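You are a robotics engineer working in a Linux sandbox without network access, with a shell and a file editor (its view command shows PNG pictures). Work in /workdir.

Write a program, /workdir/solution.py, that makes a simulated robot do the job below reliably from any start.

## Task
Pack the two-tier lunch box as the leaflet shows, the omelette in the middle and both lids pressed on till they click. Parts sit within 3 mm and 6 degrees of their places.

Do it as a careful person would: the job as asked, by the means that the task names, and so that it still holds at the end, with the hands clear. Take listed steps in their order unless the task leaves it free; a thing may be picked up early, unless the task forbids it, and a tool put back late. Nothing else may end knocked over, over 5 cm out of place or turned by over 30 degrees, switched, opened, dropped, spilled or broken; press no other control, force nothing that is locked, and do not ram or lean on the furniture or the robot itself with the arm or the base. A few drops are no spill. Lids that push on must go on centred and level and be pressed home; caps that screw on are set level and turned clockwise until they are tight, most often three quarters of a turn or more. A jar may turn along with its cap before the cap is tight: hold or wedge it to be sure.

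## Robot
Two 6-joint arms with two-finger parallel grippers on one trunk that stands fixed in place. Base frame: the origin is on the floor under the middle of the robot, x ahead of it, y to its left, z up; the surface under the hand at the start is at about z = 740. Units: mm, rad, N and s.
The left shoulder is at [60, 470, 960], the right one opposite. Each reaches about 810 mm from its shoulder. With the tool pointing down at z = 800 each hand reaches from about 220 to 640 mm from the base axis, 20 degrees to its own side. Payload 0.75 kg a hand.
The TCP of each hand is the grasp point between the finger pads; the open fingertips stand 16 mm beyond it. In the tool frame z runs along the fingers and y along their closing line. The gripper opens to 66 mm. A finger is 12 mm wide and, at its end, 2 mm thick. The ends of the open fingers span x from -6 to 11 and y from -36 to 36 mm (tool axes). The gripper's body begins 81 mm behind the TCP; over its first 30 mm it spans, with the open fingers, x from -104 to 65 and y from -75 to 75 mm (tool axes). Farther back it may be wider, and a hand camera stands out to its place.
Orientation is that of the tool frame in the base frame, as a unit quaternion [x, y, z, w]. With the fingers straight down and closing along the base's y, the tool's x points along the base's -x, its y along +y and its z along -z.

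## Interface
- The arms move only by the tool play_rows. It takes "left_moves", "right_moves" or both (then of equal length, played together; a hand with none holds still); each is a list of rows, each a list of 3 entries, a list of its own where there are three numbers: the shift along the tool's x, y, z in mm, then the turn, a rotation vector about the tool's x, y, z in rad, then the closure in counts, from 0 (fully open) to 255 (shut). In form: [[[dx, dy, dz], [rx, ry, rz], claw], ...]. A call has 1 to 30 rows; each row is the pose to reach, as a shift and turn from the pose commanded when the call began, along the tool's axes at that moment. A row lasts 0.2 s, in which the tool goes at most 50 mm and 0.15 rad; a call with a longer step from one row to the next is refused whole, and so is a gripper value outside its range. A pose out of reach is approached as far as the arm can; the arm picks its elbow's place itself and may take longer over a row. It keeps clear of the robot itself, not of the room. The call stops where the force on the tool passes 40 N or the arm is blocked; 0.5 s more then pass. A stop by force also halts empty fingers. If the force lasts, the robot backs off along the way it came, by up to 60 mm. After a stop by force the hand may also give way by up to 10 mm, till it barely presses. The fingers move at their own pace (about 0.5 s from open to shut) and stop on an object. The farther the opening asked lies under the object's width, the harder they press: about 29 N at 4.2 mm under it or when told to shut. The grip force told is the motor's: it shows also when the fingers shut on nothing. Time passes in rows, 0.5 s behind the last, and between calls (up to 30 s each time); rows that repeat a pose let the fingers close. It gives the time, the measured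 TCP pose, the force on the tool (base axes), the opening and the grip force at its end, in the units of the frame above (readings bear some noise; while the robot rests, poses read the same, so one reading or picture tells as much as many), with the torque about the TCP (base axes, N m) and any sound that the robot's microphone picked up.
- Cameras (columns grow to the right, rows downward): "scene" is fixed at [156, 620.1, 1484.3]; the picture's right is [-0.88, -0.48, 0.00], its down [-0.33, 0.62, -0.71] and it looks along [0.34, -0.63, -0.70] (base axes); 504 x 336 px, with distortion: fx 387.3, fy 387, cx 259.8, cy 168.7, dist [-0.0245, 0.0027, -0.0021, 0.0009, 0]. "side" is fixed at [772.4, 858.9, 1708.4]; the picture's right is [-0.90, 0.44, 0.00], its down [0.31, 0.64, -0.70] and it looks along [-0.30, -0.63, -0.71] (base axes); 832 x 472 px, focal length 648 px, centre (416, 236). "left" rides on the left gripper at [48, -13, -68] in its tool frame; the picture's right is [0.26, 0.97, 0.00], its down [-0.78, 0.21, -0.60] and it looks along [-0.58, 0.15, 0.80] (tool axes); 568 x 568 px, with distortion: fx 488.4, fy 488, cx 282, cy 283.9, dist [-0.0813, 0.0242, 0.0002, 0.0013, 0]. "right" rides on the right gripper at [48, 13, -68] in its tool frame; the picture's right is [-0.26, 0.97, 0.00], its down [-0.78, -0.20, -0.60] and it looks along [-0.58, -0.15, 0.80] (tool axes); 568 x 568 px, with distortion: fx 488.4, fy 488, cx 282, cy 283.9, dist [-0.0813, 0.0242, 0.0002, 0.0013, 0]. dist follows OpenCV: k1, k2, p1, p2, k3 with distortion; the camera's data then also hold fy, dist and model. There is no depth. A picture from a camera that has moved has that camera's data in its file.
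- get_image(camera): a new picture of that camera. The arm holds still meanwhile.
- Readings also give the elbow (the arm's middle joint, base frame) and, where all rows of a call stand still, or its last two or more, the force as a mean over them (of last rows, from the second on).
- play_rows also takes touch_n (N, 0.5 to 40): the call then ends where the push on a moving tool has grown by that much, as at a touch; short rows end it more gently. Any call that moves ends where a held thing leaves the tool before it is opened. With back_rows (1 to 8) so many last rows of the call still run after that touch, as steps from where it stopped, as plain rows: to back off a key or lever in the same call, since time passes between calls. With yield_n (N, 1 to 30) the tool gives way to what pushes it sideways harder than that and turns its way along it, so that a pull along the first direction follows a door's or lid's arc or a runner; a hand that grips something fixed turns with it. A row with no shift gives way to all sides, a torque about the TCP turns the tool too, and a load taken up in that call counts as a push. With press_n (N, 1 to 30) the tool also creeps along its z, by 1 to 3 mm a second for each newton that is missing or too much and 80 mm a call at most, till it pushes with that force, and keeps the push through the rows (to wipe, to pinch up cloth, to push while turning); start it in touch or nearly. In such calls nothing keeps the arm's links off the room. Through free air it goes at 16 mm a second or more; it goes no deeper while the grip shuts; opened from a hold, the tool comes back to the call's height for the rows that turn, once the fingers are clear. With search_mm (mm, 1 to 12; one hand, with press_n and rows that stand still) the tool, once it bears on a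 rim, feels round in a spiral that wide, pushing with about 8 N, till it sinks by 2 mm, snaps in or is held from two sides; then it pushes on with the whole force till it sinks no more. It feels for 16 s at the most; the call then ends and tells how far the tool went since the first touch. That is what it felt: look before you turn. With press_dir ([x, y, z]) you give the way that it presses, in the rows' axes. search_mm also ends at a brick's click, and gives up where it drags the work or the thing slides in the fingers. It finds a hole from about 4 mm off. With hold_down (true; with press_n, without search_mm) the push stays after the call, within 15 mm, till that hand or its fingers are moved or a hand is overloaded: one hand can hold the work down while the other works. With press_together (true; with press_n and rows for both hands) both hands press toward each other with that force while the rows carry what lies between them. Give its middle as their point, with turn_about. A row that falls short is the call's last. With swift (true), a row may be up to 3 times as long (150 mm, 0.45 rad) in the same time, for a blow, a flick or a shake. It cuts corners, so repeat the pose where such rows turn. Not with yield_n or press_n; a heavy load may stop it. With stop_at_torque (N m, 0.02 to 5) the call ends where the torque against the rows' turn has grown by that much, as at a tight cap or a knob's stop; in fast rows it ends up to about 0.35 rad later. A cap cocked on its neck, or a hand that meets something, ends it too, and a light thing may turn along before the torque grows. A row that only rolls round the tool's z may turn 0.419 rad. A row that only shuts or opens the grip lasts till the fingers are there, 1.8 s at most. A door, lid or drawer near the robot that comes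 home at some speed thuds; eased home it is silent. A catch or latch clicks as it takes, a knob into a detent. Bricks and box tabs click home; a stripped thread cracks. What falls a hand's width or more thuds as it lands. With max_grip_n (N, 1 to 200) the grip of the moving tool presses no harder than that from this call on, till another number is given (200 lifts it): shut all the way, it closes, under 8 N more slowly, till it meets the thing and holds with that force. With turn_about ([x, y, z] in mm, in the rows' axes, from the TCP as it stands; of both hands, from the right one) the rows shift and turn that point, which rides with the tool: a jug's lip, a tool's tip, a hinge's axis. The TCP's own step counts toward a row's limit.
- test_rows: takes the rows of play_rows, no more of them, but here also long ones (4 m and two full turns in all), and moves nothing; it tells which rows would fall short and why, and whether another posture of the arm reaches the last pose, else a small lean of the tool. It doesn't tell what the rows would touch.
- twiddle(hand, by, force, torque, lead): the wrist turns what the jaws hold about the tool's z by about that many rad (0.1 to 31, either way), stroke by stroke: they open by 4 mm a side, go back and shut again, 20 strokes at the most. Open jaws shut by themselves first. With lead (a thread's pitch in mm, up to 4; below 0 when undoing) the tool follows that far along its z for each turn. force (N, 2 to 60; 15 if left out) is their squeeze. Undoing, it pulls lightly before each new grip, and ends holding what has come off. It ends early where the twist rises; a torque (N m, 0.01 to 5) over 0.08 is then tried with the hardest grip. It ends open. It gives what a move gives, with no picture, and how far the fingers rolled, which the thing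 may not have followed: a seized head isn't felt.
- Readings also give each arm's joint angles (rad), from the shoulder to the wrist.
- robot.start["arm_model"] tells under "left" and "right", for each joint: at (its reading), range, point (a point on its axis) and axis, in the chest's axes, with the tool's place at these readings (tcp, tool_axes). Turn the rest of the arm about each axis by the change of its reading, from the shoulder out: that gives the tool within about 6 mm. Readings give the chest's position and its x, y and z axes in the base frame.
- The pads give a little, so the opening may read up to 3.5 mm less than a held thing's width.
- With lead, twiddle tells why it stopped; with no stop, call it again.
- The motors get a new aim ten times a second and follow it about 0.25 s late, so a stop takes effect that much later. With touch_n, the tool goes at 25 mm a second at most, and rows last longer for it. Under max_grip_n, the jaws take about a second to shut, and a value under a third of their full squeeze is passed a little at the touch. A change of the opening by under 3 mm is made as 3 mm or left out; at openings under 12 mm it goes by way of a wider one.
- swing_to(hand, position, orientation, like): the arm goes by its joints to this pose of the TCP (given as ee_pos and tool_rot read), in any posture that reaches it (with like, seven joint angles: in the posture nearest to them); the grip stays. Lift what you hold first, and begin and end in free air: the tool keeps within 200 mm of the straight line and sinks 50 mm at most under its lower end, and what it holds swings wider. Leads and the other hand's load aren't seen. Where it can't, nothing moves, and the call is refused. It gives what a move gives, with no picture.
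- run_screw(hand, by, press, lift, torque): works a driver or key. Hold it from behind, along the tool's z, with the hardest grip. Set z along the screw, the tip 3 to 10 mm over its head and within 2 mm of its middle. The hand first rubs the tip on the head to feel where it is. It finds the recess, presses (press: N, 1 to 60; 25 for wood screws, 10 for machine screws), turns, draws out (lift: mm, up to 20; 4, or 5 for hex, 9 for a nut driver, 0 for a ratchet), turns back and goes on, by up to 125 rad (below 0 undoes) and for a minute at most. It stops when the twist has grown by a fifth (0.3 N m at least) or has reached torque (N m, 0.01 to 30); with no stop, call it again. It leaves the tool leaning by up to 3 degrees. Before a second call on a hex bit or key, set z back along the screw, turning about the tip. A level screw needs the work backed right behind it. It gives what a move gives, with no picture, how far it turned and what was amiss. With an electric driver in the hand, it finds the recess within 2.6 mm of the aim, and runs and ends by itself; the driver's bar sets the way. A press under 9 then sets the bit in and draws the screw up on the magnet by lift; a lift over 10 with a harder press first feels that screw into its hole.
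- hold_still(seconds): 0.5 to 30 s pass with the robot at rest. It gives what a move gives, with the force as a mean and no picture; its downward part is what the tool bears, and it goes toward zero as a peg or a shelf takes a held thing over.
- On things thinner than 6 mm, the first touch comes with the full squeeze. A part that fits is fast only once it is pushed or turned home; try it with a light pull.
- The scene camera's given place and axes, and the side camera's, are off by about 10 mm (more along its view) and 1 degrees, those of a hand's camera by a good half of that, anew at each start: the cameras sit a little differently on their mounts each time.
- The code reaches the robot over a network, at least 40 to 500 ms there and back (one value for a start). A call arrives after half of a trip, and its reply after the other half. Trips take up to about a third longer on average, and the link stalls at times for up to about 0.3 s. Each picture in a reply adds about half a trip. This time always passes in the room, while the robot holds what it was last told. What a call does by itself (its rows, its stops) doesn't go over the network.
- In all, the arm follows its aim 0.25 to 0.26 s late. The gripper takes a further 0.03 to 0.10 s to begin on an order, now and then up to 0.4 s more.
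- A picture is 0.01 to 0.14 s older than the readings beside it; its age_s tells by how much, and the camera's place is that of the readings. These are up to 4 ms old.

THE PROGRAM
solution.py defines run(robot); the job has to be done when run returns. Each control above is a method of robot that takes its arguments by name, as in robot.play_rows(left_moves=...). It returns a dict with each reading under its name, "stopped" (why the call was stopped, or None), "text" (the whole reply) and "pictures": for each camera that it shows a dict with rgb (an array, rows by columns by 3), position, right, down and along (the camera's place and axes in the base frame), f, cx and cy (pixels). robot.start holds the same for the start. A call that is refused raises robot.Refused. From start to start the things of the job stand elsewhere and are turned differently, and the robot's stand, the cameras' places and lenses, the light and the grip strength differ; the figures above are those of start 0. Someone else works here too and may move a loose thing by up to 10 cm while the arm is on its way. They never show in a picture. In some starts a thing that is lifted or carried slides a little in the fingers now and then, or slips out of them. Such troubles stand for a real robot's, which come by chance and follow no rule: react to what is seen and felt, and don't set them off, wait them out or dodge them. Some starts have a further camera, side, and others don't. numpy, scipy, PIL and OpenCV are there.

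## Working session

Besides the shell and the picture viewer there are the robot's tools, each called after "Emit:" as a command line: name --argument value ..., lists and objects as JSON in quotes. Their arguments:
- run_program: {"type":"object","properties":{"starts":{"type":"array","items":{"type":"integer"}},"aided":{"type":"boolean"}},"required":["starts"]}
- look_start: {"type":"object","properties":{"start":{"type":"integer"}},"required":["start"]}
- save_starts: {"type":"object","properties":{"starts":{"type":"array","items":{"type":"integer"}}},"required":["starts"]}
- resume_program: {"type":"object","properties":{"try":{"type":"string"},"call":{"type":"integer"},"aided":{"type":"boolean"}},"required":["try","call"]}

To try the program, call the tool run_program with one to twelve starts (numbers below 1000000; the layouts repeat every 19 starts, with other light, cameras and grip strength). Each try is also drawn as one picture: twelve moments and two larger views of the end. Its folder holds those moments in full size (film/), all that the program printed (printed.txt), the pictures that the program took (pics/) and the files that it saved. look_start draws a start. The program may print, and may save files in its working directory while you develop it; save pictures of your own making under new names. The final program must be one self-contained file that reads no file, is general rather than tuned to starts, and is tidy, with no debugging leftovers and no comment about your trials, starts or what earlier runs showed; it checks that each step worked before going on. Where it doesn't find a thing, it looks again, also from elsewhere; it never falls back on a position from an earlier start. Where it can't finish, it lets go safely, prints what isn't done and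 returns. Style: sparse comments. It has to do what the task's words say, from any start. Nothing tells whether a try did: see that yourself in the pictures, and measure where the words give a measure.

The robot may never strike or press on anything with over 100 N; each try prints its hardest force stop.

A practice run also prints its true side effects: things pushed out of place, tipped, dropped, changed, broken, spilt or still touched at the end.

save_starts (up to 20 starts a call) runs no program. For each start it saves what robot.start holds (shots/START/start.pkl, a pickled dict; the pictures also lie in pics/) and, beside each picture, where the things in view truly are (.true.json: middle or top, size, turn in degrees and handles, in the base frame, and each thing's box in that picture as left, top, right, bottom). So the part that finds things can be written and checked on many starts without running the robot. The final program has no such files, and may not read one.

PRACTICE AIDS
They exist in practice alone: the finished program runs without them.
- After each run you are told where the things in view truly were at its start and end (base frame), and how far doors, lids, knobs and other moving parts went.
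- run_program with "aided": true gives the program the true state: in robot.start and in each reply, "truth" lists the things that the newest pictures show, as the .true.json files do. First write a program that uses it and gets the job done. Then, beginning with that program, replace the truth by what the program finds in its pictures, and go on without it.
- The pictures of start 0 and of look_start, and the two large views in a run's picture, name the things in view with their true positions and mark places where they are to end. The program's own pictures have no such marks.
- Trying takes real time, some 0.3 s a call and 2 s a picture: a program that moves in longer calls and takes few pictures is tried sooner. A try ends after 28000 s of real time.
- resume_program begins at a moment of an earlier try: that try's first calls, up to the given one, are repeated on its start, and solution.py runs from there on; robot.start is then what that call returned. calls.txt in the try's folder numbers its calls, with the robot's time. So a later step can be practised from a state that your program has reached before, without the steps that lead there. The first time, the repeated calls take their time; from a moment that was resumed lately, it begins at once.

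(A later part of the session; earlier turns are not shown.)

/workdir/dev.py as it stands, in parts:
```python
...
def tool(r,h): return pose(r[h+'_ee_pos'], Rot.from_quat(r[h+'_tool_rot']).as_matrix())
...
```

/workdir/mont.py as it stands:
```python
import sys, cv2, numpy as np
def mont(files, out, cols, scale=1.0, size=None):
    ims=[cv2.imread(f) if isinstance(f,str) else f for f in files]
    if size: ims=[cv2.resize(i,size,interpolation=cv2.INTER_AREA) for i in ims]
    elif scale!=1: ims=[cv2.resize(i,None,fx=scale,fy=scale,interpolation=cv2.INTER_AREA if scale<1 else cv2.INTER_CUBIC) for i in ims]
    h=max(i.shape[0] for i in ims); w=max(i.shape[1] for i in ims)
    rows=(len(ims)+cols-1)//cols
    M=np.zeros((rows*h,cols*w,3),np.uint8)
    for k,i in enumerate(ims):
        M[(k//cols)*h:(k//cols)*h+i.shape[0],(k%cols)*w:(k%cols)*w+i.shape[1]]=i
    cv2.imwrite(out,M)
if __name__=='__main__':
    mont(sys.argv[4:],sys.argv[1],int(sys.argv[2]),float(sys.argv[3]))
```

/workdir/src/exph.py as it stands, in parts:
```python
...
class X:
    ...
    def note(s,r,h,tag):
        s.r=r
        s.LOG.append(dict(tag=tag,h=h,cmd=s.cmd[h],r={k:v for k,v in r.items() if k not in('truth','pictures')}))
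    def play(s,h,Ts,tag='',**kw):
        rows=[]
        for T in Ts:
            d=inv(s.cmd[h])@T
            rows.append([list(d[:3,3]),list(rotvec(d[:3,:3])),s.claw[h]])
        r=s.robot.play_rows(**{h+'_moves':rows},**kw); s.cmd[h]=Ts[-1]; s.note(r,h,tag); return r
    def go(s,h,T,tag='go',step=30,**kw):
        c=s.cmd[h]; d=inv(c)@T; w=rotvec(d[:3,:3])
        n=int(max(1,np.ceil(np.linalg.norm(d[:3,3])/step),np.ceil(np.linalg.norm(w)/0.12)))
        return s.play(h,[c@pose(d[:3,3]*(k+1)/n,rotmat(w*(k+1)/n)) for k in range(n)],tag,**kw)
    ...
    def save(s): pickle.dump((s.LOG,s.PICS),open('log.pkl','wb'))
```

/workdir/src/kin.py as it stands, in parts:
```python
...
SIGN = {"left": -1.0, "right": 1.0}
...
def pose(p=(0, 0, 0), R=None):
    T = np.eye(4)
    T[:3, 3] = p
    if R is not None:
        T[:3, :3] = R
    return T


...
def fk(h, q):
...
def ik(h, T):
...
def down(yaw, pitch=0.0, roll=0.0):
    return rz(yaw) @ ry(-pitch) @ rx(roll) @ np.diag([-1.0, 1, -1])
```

```bash
cd /workdir && cat > an2.py <<'EOF'
exec(open('dev.py').read())
for run in ('005_start1','005_start14'):
    LOG,PICS=pickle.load(open(f'runs/{run}/log.pkl','rb'))
    if run=='005_start1': print({k:v for k,v in LOG[3]['r'].items() if k.startswith('right') or k in('text','stopped')}); print({k:v for k,v in PICS[5]['pic'].items() if k!='rgb'})
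    for h in SIGN:
        prev=None; print(run,h)
        for L in LOG:
            if L['h']!=h or L['tag']=='hold': continue
            q=ik(h,tool(L['r'],h)); qc=ik(h,L['cmd'])
            if q is None: continue
            if prev is not None and h=='right': print('  ',np.round((qc-q)*1000).astype(int),'  dq',np.round((q-prev)*1000).astype(int))
            prev=q
EOF
python an2.py
```

```text
{'stopped': None, 'text': 'clock: 7.8\nleft_ee_pos: [331.0, 299.1, 979.6]\nleft_tool_rot: [-0.002, 1.0, -0.005, -0.002]\nleft_contact_force: [2.7, -1.9, 0.2]\nleft_mean force: [2.72, -2.33, 0.54]\nleft_ft_torque: [0.04, 0.02, 0.07]\nleft_grip_width: 66.0\nleft_grip_force: 0.0\nleft_joint angles: [0.557, -0.091, 0.0, 1.948, 0.012, 1.283, 0.555]\nleft_elbow: [87.0, 453.0, 1264.1]\nright_ee_pos: [372.4, -24.4, 895.6]\nright_tool_rot: [-0.101, 0.995, -0.009, 0.002]\nright_contact_force: [-3.6, -6.6, -1.0]\nright_mean force: [-4.65, -7.28, -0.51]\nright_ft_torque: [0.05, -0.03, 0.03]\nright_grip_width: 66.0\nright_grip_force: 0.1\nright_joint angles: [0.965, 0.759, 0.0, 0.949, -0.016, 1.445, 0.764]\nright_elbow: [202.0, -265.1, 1137.0]\nchest position: [0.1, -0.0, 960.0]\nchest axes: [[1.0, 0.0, 0.0], [0.0, 1.0, 0.0], [0.0, 0.0, 1.0]]', 'right_ee_pos': [372.4, -24.4, 895.6], 'right_tool_rot': [-0.101, 0.995, -0.009, 0.002], 'right_contact_force': [-3.6, -6.6, -1.0], 'right_mean force': [-4.65, -7.28, -0.51], 'right_ft_torque': [0.05, -0.03, 0.03], 'right_grip_width': 66.0, 'right_grip_force': 0.1, 'right_joint angles': [0.965, 0.759, 0.0, 0.949, -0.016, 1.445, 0.764], 'right_elbow': [202.0, -265.1, 1137.0]}
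{'position': array([355.7, -59.6, 932.5]), 'right': array([ 0.32,  0.95, -0.07]), 'down': array([ 0.67, -0.18,  0.72]), 'along': array([ 0.67, -0.27, -0.69]), 'f': 488.4, 'cx': 282.0, 'cy': 283.9, 'fy': 488.0, 'dist': array([-0.08,  0.02,  0.  ,  0.  ,  0.  ]), 'model': 'radial', 'age_s': 0.107}
005_start1 left
005_start1 right
   [  2  -1 -13  16   1   3]   dq [ 250  542 -709   -4  172  249]
   [ 1 -8 -1 15  1  0]   dq [  1   7 -12   1   1   3]
   [ 1 -8 -1 15  1  0]   dq [0 0 0 0 0 0]
   [ 1 -8 -1 15  1  0]   dq [0 0 0 0 0 0]
   [ 1 -8 -1 15  1  0]   dq [0 0 0 0 0 0]
   [ 1 -8 -1 15  1  0]   dq [0 0 0 0 0 0]
   [ 1 -8 -2 15  1 -1]   dq [0 0 0 0 0 0]
   [ 1 -8 -1 15  1 -1]   dq [ 0  0 -1  0  0  0]
   [ 1 -8 -1 15  1 -1]   dq [0 0 0 0 0 0]
   [ 12 -30  27  -4 -20  14]   dq [  45 -335  893 -592 -732  465]
   [-1 -1 -8 15  1 -3]   dq [-109  251 -654  416  579 -218]
   [-6 -8  5 17 -7  3]   dq [ -53  189 -323   88  180  190]
   [  6 -36  25  11 -16   5]   dq [  11 -162  263   31 -246   86]
   [ -7  -8   9   5  -8 -10]   dq [ -154   149  -322   -96   483 -1952]
   [-6 -9 14  9 -3  2]   dq [-252 -794 1392  239 -726  602]
   [  6   9 -10  14  -1  -5]   dq [ 251   57  -43 -197 -188 1626]
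   [-5  5 -3  2  1 -7]   dq [ -262    88  -137     7   365 -2180]
   [ 8  3 -6  5 -3  7]   dq [ 214   56  -44   70 -148 1999]
   [12 -9  5  8 -1 -1]   dq [ 156 -261  457 -360 -443 -104]
   [  4   4 -19  19   8  -4]   dq [ 224  409 -693  220  465  100]
   [ -3 -17  10  23  -8 -22]   dq [ -87 -138  278   35 -316 -401]
   [ -4   7 -15  14   4   5]   dq [-169  284 -521  296  417  614]
   [  5 -22  10  15  -5 -15]   dq [  189  -140   188  -247  -186 -1503]
   [ -6   3  -7  22  -1 -20]   dq [-211  104  -91  293  -15 -968]
   [  5 -12  14  18  -9   3]   dq [ 162  444 -982  -16  863 1608]
   [23 -9  6 10  2 16]   dq [  120 -1318  1989  -147 -1001   -13]
   [  19  112  -60 -110   38 -275]   dq [ -45  263 -140 -137  134 -719]
   [  71  112  -62  -45   77 -250]   dq [ -31   47 -152  237  -87 1692]
   [ 176  250 -225  -90   56 -159]   dq [-579 -300 -129  -35  388 -971]
005_start14 left
005_start14 right
   [ 1  2  0  1 -6  1]   dq [ 253  533 -702   -7  180  251]
   [ 0 -5 12  1 -9  0]   dq [  1   7 -13   0   3   1]
   [ 0 -5 12  1 -9  0]   dq [0 0 0 0 0 0]
   [ 0 -5 13  1 -9  0]   dq [ 0  0 -1  0  0  0]
   [ 0 -5 13  1 -9  0]   dq [0 0 0 0 0 0]
   [ 0 -5 13  1 -9  0]   dq [0 0 0 0 0 0]
   [ 0 -5 13  1 -9  0]   dq [0 0 0 0 0 0]
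   [ 0 -6 14  1 -9  0]   dq [ 0  1 -1  0  0  0]
   [ 0 -6 14  1 -9  0]   dq [0 0 0 0 0 0]
   [  0  -1 -10   1   3   2]   dq [ 504   40  206 -499 -278  671]
   [  1  -1  -2  12   0 -12]   dq [-351  184 -534  598  415 -762]
   [  0 -20  14  11  -5 -13]   dq [ -123  -516  1167   173 -1024 -1088]
   [-2  3 -1  8 -3 -8]   dq [ -54   22  -80   69  130 -266]
   [  5 -42  84   5 -39  19]   dq [  371   699 -1391  -620   892  2106]
   [  4 -37  34   5 -22   3]   dq [-295 -163  280  128   -6 -157]
   [ -3 -25  19  -1 -13  -5]   dq [ -64 -367  715   53 -531 -353]
   [  0 -19  12  -3  -7  -2]   dq [ -272  -157   394   333  -375 -1372]
   [  5 -17  -9  -6   3   3]   dq [ 121  -32 -141 -290  345  341]
   [-3  6 -6 -4 -6 -8]   dq [-221  162 -224  266   97 -916]
   [ 8  0  1 -3 -3  7]   dq [ 101  158 -394  -77  565 1501]
   [  4 -20  20  -8 -19  -3]   dq [  22 -353  671  -55 -647  -98]
   [ 5  7 -3 -8 -6 -9]   dq [  29  286 -380 -313  344 -994]
   [  2 -17   9   6  -1   4]   dq [ 230 -209  340  290 -211 2015]
   [ -8 -12  16   0  -8 -16]   dq [ -130  -403   600  -142  -356 -1738]
   [  1  12 -13   5   3   9]   dq [  39  267 -447  271  389 1029]
   [  1  12 -25   9   0  -5]   dq [  489   702 -1135  -443    -2   -82]
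   [ -9  -5   5  -4   5 -10]   dq [ -793 -1169  1369   263    81   -30]
```

```bash
cd /workdir && cat > an2.py <<'EOF'
exec(open('dev.py').read())
np.set_printoptions(precision=4)
for run in ('005_start1','005_start12','005_start14'):
    LOG,PICS=pickle.load(open(f'runs/{run}/log.pkl','rb'))
    if run=='005_start1': print({k:v for k,v in PICS[5]['pic'].items() if k!='rgb'})
    for i,L in enumerate(LOG):
        h=L['h']
        t=L['r']['text'].split('clock')[0]
        if L['r']['stopped'] or t: print(run,i,h,L['r']['stopped'],'|',t,L['cmd'][:3,3],L['r'][h+'_ee_pos'],L['r'][h+'_joint angles'],ik(h,L['cmd']),LOG[i-1]['r'][h+'_ee_pos'],LOG[i-1]['r'][h+'_joint angles'])
EOF
python an2.py
```

```text
{'position': array([355.7, -59.6, 932.5]), 'right': array([ 0.3197,  0.9452, -0.0659]), 'down': array([ 0.6698, -0.1763,  0.7213]), 'along': array([ 0.6702, -0.2748, -0.6894]), 'f': 488.4, 'cx': 282.0, 'cy': 283.9, 'fy': 488.0, 'dist': array([-0.0813,  0.0242,  0.0002,  0.0013,  0.    ]), 'model': 'radial', 'age_s': 0.107}
```

```bash
cd /workdir && cat > an2.py <<'EOF'
exec(open('dev.py').read())
LOG,PICS=pickle.load(open(f'runs/005_start1/log.pkl','rb'))
for i,L in enumerate(LOG):
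    h=L['h']
    if h=='right' and i>36: print(i,L['r']['clock'],L['cmd'][:3,3],L['r'][h+'_ee_pos'],L['r'][h+'_joint angles'],ik(h,L['cmd']),L['r'][h+'_contact_force'])
EOF
python an2.py; sed -n 1,12p runs/005_start1/calls.txt | cut -c1-250; ls runs/005_start1
```

```text
37 79.1 [ 389.46 -115.53  841.46] [387.7, -117.6, 840.6] [0.759, 0.522, 0.0, 1.587, 0.187, 0.932, -0.878] [ 0.75  0.52  1.58  0.21  0.93 -0.9 ] [-4.6, -3.4, 1.1]
38 82.2 [352.94 -19.32 893.12] [357.9, -22.8, 889.9] [0.922, 0.967, 0.0, 0.602, 0.173, 1.798, 0.73] [0.93 0.95 0.62 0.19 1.78 0.74] [-6.3, -8.6, -1.3]
39 85.5 [ 155.82 -287.44  877.13] [162.3, -288.5, 877.0] [1.042, -0.354, 0.0, 2.595, 0.023, 0.794, 0.723] [ 1.06 -0.36  2.6   0.03  0.8   0.73] [2.6, 3.0, 0.3]
40 87.9 [ 206.88 -301.9   842.58] [190.8, -300.8, 853.3] [0.997, -0.091, 0.0, 2.456, -0.112, 0.927, 0.002] [ 1.02  0.02  2.4  -0.22  0.96 -0.27] [-2.4, -1.3, 0.6]
41 91.9 [ 194.16 -218.79  854.15] [208.1, -223.7, 872.7] [0.965, -0.044, 0.0, 2.304, 0.126, 0.84, 1.691] [1.04 0.07 2.24 0.08 0.92 1.44] [-1.7, -2.8, -0.9]
42 94.1 [ 330. -300.  980.] [295.8, -356.0, 986.9] [0.386, -0.344, 0.0, 2.175, 0.091, 1.229, 0.721] [ 0.56 -0.1   1.95  0.    1.28  0.56] [-0.3, 0.1, -2.2]
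1 2.5 s play_rows
2 4.7 s play_rows
3 6.7 s play_rows
4 7.8 s hold_still
5 8.9 s hold_still
6 10.1 s hold_still
7 11.2 s hold_still
8 12.3 s hold_still
9 13.4 s hold_still
10 14.5 s hold_still
11 15.6 s hold_still
12 20.3 s hold_still
calls.txt
film
film.png
log.pkl
pics
printed.txt
solution.py
```

```bash
cd /workdir && cat > src/exp3.py <<'EOF'
def run(robot):
    x=X(robot); rng=np.random.default_rng(1)
    for h in ('right','left'):
        o='left' if h=='right' else 'right'
        x.go(o,pose([330,-300*SIGN[o],1000],down(0)))
        T0=pose([340,0,880],down(0.0,0.15))
        x.go(h,T0); q0=ik(h,T0); d=np.zeros(6)
        for k in range(70):
            d=0.8*d+rng.normal(0,.009,6)*(rng.random(6)<.7)
            T=fk(h,q0+d); x.play(h,[T]*(1 if k<35 else 3),'step')
            if k%7==6: x.note(robot.hold_still(seconds=.5),h,'hold')
        x.go(h,pose([330,-300*SIGN[h],1000],down(0)))
    x.save()
EOF
cat src/kin.py src/exph.py src/exp3.py > solution.py
```

```text
(no output)
```

Emit:
run_program --starts '[14,3,7]' --aided true

```text
start 14: the program ran to its end; ended at 175 s after 166 calls; force stops 0; side effects: none; picture: runs/006_start14/film.png
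truly, at the start (base frame, mm): rice tier middle [361.0, 74.0, 761.0], turned -153.0 degrees; upper tier middle [524.0, 98.0, 756.0], turned 93.0 degrees; divider middle [300.0, 368.0, 770.0], turned 176.0 degrees; divider middle [297.0, 326.0, 770.0], turned 176.0 degrees; bean cup middle [486.0, -146.0, 761.0], turned -126.0 degrees; omelette cup middle [343.0, 231.0, 761.0], turned 50.0 degrees; tomato cup middle [346.0, -155.0, 761.0], turned -9.0 degrees; inner lid middle [487.0, 290.0, 749.0], turned -14.0 degrees; lunch box lid middle [501.0, -48.0, 754.0], turned 177.0 degrees; divider rack middle [298.0, 347.0, 751.0], turned -94.0 degrees
truly, at the end (base frame, mm): rice tier middle [361.0, 74.0, 761.0], turned -153.0 degrees; upper tier middle [524.0, 98.0, 756.0], turned 93.0 degrees; divider middle [300.0, 368.0, 770.0], turned 176.0 degrees; divider middle [297.0, 326.0, 770.0], turned 176.0 degrees; bean cup middle [486.0, -146.0, 761.0], turned -126.0 degrees; omelette cup middle [343.0, 231.0, 761.0], turned 50.0 degrees; tomato cup middle [346.0, -155.0, 761.0], turned -9.0 degrees; inner lid middle [487.0, 290.0, 749.0], turned -14.0 degrees; lunch box lid middle [501.0, -48.0, 754.0], turned 177.0 degrees; divider rack middle [298.0, 347.0, 751.0], turned -94.0 degrees; filter spout middle [325.0, 528.0, 811.0], turned -90.0 degrees; brass flame ring middle [365.0, -530.0, 747.0], turned 90.0 degrees; filter housing middle [500.0, 575.0, 805.0], turned 90.0 degrees; spout stand middle [325.0, 575.0, 753.0], turned -90.0 degrees; cartridge stopper middle [325.0, 615.0, 771.0], turned 90.0 degrees; burner head middle [365.0, -625.0, 755.0], turned 90.0 degrees

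start 3: the program ran to its end; ended at 192 s after 166 calls; force stops 0; side effects: none; picture: runs/006_start3/film.png
truly, at the start (base frame, mm): rice tier middle [519.0, -28.0, 761.0], turned -16.0 degrees; upper tier middle [601.0, 251.0, 756.0], turned 112.0 degrees; divider middle [438.0, 216.0, 770.0], turned -173.0 degrees; divider middle [443.0, 175.0, 770.0], turned -173.0 degrees; bean cup middle [465.0, -288.0, 761.0], turned -50.0 degrees; omelette cup middle [362.0, 19.0, 761.0], turned 135.0 degrees; tomato cup middle [381.0, -109.0, 761.0], turned 158.0 degrees; inner lid middle [531.0, 103.0, 749.0], turned 179.0 degrees; lunch box lid middle [606.0, -249.0, 754.0], turned -64.0 degrees; divider rack middle [441.0, 196.0, 751.0], turned -83.0 degrees; filter spout middle [425.0, 378.0, 811.0], turned -90.0 degrees; spout stand middle [425.0, 425.0, 753.0], turned -90.0 degrees
truly, at the end (base frame, mm): rice tier middle [519.0, -28.0, 761.0], turned -16.0 degrees; upper tier middle [601.0, 251.0, 756.0], turned 112.0 degrees; divider middle [438.0, 216.0, 770.0], turned -173.0 degrees; divider middle [443.0, 175.0, 770.0], turned -173.0 degrees; bean cup middle [465.0, -288.0, 761.0], turned -50.0 degrees; omelette cup middle [362.0, 19.0, 761.0], turned 135.0 degrees; tomato cup middle [381.0, -109.0, 761.0], turned 158.0 degrees; inner lid middle [531.0, 103.0, 749.0], turned 179.0 degrees; lunch box lid middle [606.0, -249.0, 754.0], turned -64.0 degrees; filter spout middle [425.0, 378.0, 811.0], turned -90.0 degrees; divider rack middle [441.0, 196.0, 751.0], turned -83.0 degrees; spout stand middle [425.0, 425.0, 753.0], turned -90.0 degrees; cartridge stopper middle [425.0, 465.0, 771.0], turned 90.0 degrees; filter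 housing middle [600.0, 425.0, 805.0], turned 90.0 degrees

start 7: the program ran to its end; ended at 177 s after 166 calls; force stops 0; side effects: none; picture: runs/006_start7/film.png
truly, at the start (base frame, mm): rice tier middle [500.0, 80.0, 761.0], turned 170.0 degrees; upper tier middle [571.0, 411.0, 756.0], turned -165.0 degrees; divider middle [306.0, 279.0, 770.0], turned 169.0 degrees; divider middle [298.0, 237.0, 770.0], turned 169.0 degrees; bean cup middle [403.0, -71.0, 761.0], turned 37.0 degrees; omelette cup middle [303.0, 95.0, 761.0], turned -167.0 degrees; tomato cup middle [511.0, -21.0, 761.0], turned -115.0 degrees; inner lid middle [488.0, 193.0, 749.0], turned -179.0 degrees; lunch box lid middle [475.0, -228.0, 754.0], turned -60.0 degrees; divider rack middle [302.0, 258.0, 751.0], turned -101.0 degrees; filter spout middle [375.0, 478.0, 811.0], turned -90.0 degrees
truly, at the end (base frame, mm): rice tier middle [500.0, 80.0, 761.0], turned 170.0 degrees; upper tier middle [571.0, 411.0, 756.0], turned -165.0 degrees; divider middle [306.0, 279.0, 770.0], turned 169.0 degrees; divider middle [298.0, 237.0, 770.0], turned 169.0 degrees; bean cup middle [403.0, -71.0, 761.0], turned 37.0 degrees; omelette cup middle [303.0, 95.0, 761.0], turned -167.0 degrees; tomato cup middle [511.0, -21.0, 761.0], turned -115.0 degrees; inner lid middle [488.0, 193.0, 749.0], turned -179.0 degrees; lunch box lid middle [475.0, -228.0, 754.0], turned -60.0 degrees; divider rack middle [302.0, 258.0, 751.0], turned -101.0 degrees; filter spout middle [375.0, 478.0, 811.0], turned -90.0 degrees; spout stand middle [375.0, 525.0, 753.0], turned -90.0 degrees; cartridge stopper middle [375.0, 565.0, 771.0], turned 90.0 degrees; filter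 housing middle [550.0, 525.0, 805.0], turned 90.0 degrees; brass flame ring middle [415.0, -580.0, 747.0], turned 90.0 degrees
```

```bash
cd /workdir && python -c "import matplotlib; print(matplotlib.__version__)"; cat > an2.py <<'EOF'
exec(open('dev.py').read())
ims=[]
for run in ('006_start14','006_start3','006_start7'):
    LOG,PICS=pickle.load(open(f'runs/{run}/log.pkl','rb'))
    for h in SIGN:
        Ls=[L for L in LOG if L['h']==h and L['tag'] in('step','hold')]
        q=np.array([ik(h,tool(L['r'],h)) for L in Ls]); qc=np.array([ik(h,L['cmd']) for L in Ls])
        for j in range(6):
            im=np.full((240,330,3),255,np.uint8); m=qc[:,j].mean()
            for a,c in ((qc,(255,0,0)),(q,(0,0,255))):
                cv2.polylines(im,[np.c_[np.arange(len(a))*4+3,120-(a[:,j]-m)*2800].astype(np.int32)],False,c,1,cv2.LINE_AA)
            cv2.putText(im,f'{run[-2:]} {h} j{j}',(5,12),0,.4,(0,0,0)); ims.append(im)
mont(ims[:24],'v/a.png',6)
EOF
python an2.py
```

```text
Traceback (most recent call last):
  File "<string>", line 1, in <module>
    import matplotlib; print(matplotlib.__version__)
    ^^^^^^^^^^^^^^^^^
ModuleNotFoundError: No module named 'matplotlib'
```

View /workdir/v/a.png

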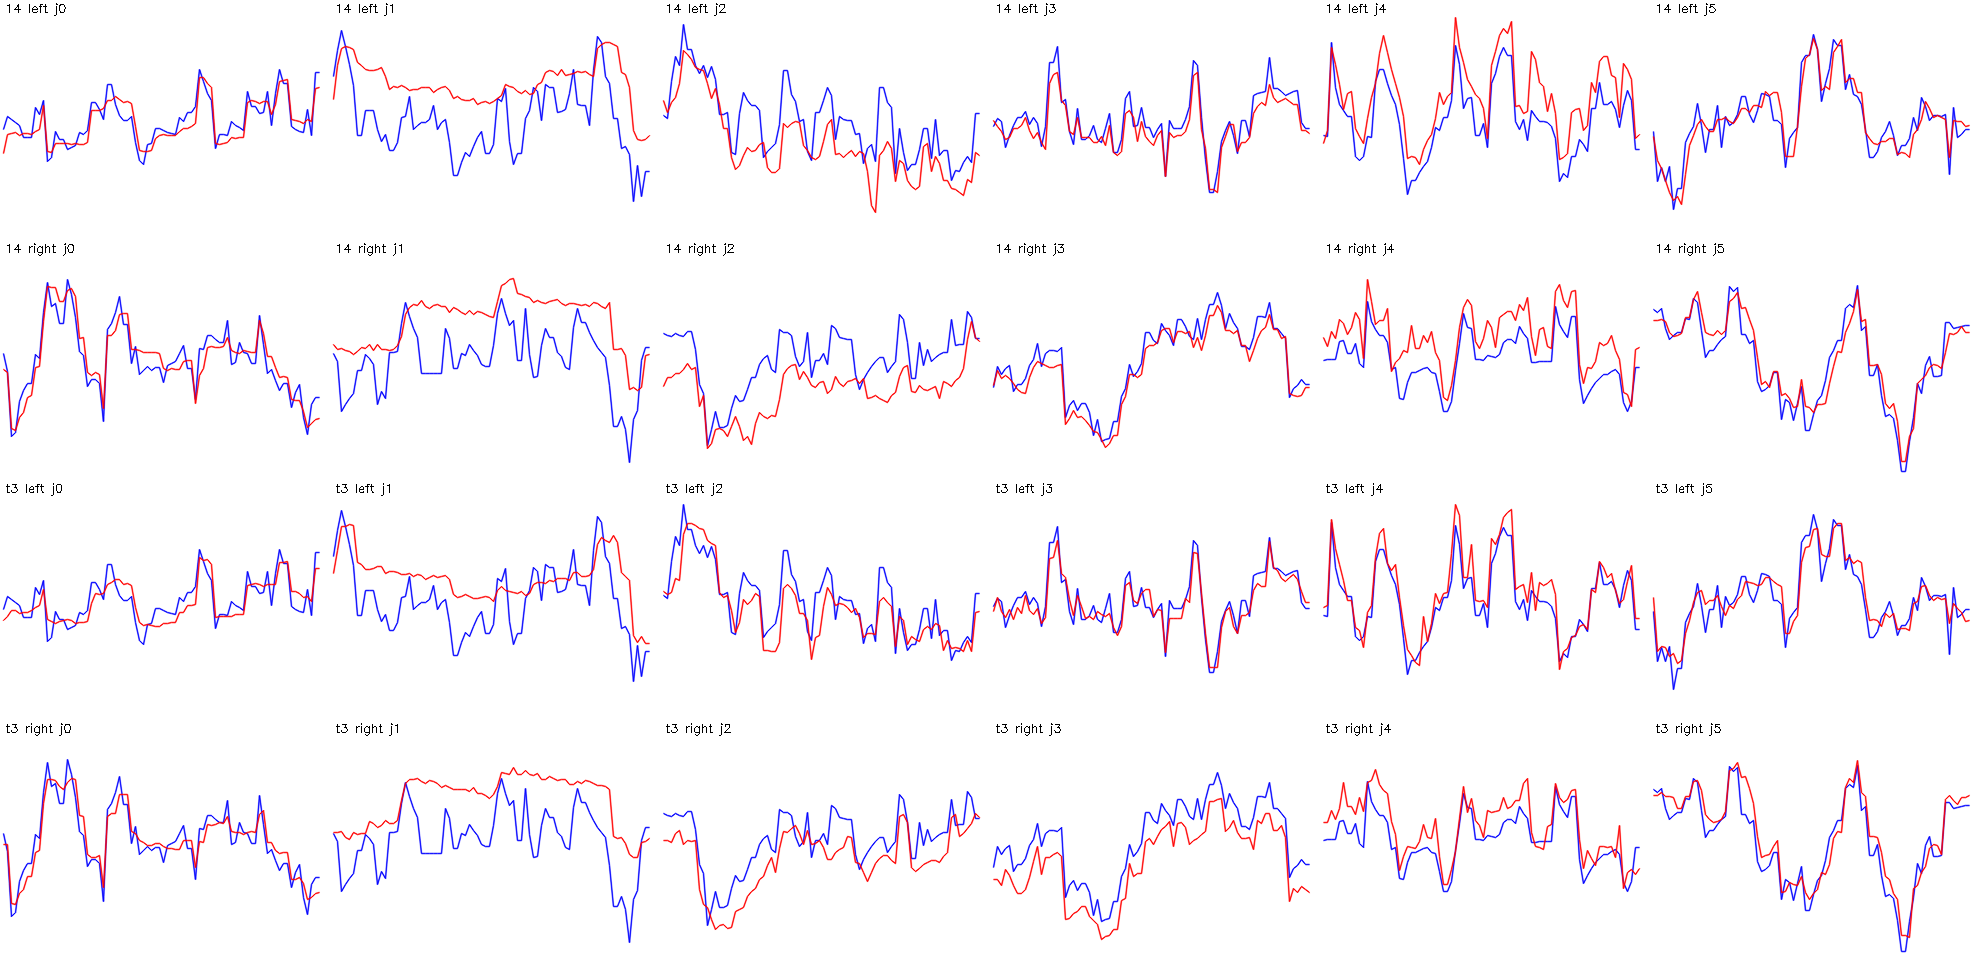

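```bash
cd /workdir && cat > an2.py <<'EOF'
exec(open('dev.py').read())
for run in ('006_start14','006_start3','006_start7'):
    LOG,PICS=pickle.load(open(f'runs/{run}/log.pkl','rb'))
    for h in SIGN:
        Ls=[L for L in LOG if L['h']==h and L['tag'] in('step','hold')]
        q=1e3*np.array([ik(h,tool(L['r'],h)) for L in Ls]); qc=1e3*np.array([ik(h,L['cmd']) for L in Ls]); st=np.array([L['tag']=='step' for L in Ls])
        out=[]
        for j in range(6):
            def res(p):
                b,f,k=p; e=qc[1:,j]+b-q[:-1,j]
                return (q[1:,j]-q[:-1,j]-(k*e+(1-k)*np.sign(e)*np.maximum(np.abs(e)-f,0)))[st[1:]]
            r=least_squares(res,[np.mean(q[:,j]-qc[:,j]),5,.1]); v=res(r.x); out.append(f'b{r.x[0]:5.1f} f{r.x[1]:4.1f} k{r.x[2]:4.2f} s{v[:34].std():3.1f}/{v[34:].std():3.1f}')
        print(run[-2:],h[0],' | '.join(out)); 
        print('      hold moves',np.abs(np.diff(q,axis=0)[~st[1:]]).mean(0))
EOF
python an2.py
```

```text
14 l b -0.3 f 4.6 k0.01 s1.2/0.9 | b 10.6 f17.3 k0.09 s1.1/1.3 | b -8.7 f11.2 k0.32 s3.2/3.8 | b -2.9 f 7.4 k0.56 s2.2/2.0 | b  8.1 f-3.2 k1.23 s4.2/4.6 | b -0.1 f 8.5 k0.34 s2.8/2.2
      hold moves [0.32 0.67 1.79 0.99 1.94 1.05]
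14 r b -0.2 f 5.3 k0.03 s1.5/1.7 | b 10.7 f16.7 k0.04 s1.2/1.8 | b-11.6 f11.3 k0.17 s2.9/3.0 | b -2.6 f 6.1 k0.55 s1.5/1.6 | b  8.0 f 5.3 k0.82 s4.2/3.6 | b  0.6 f13.4 k0.52 s1.9/2.5
      hold moves [0.29 0.72 1.76 0.33 1.67 0.25]
t3 l b  0.2 f 6.2 k0.07 s1.0/0.8 | b  6.6 f13.7 k0.03 s0.8/1.4 | b -3.8 f 8.9 k0.23 s3.3/2.6 | b -1.1 f 6.5 k0.51 s2.1/1.8 | b  3.3 f 4.3 k0.75 s3.9/3.8 | b  1.6 f 5.8 k0.10 s2.3/1.9
      hold moves [0.58 0.68 1.42 1.02 1.21 0.91]
t3 r b -0.3 f 5.4 k0.04 s1.1/0.9 | b 13.9 f15.8 k0.08 s1.2/1.5 | b -6.5 f 9.3 k0.30 s3.1/2.8 | b -8.2 f 2.4 k0.33 s1.8/2.3 | b  5.0 f 8.2 k0.62 s3.9/4.5 | b  2.4 f 8.2 k0.38 s2.0/2.7
      hold moves [0.27 0.6  0.85 0.31 0.84 0.71]
t7 l b  0.1 f 5.3 k0.01 s1.0/1.2 | b  9.2 f11.7 k0.01 s2.0/1.6 | b -7.9 f14.4 k0.23 s4.6/5.1 | b -3.8 f 5.2 k0.49 s2.2/2.0 | b  5.8 f 5.1 k0.32 s3.9/4.2 | b  0.5 f 8.5 k0.27 s2.1/2.6
      hold moves [0.71 0.8  1.37 1.82 1.8  1.34]
t7 r b  0.7 f 5.8 k0.04 s1.3/1.2 | b 10.2 f14.7 k0.04 s2.0/1.5 | b -3.6 f13.2 k0.40 s3.7/3.7 | b  2.3 f 6.0 k0.56 s1.8/2.2 | b  2.7 f17.0 k0.74 s3.6/4.5 | b -0.1 f 7.0 k0.36 s1.9/2.8
      hold moves [0.23 0.51 1.03 0.12 0.82 0.42]
```

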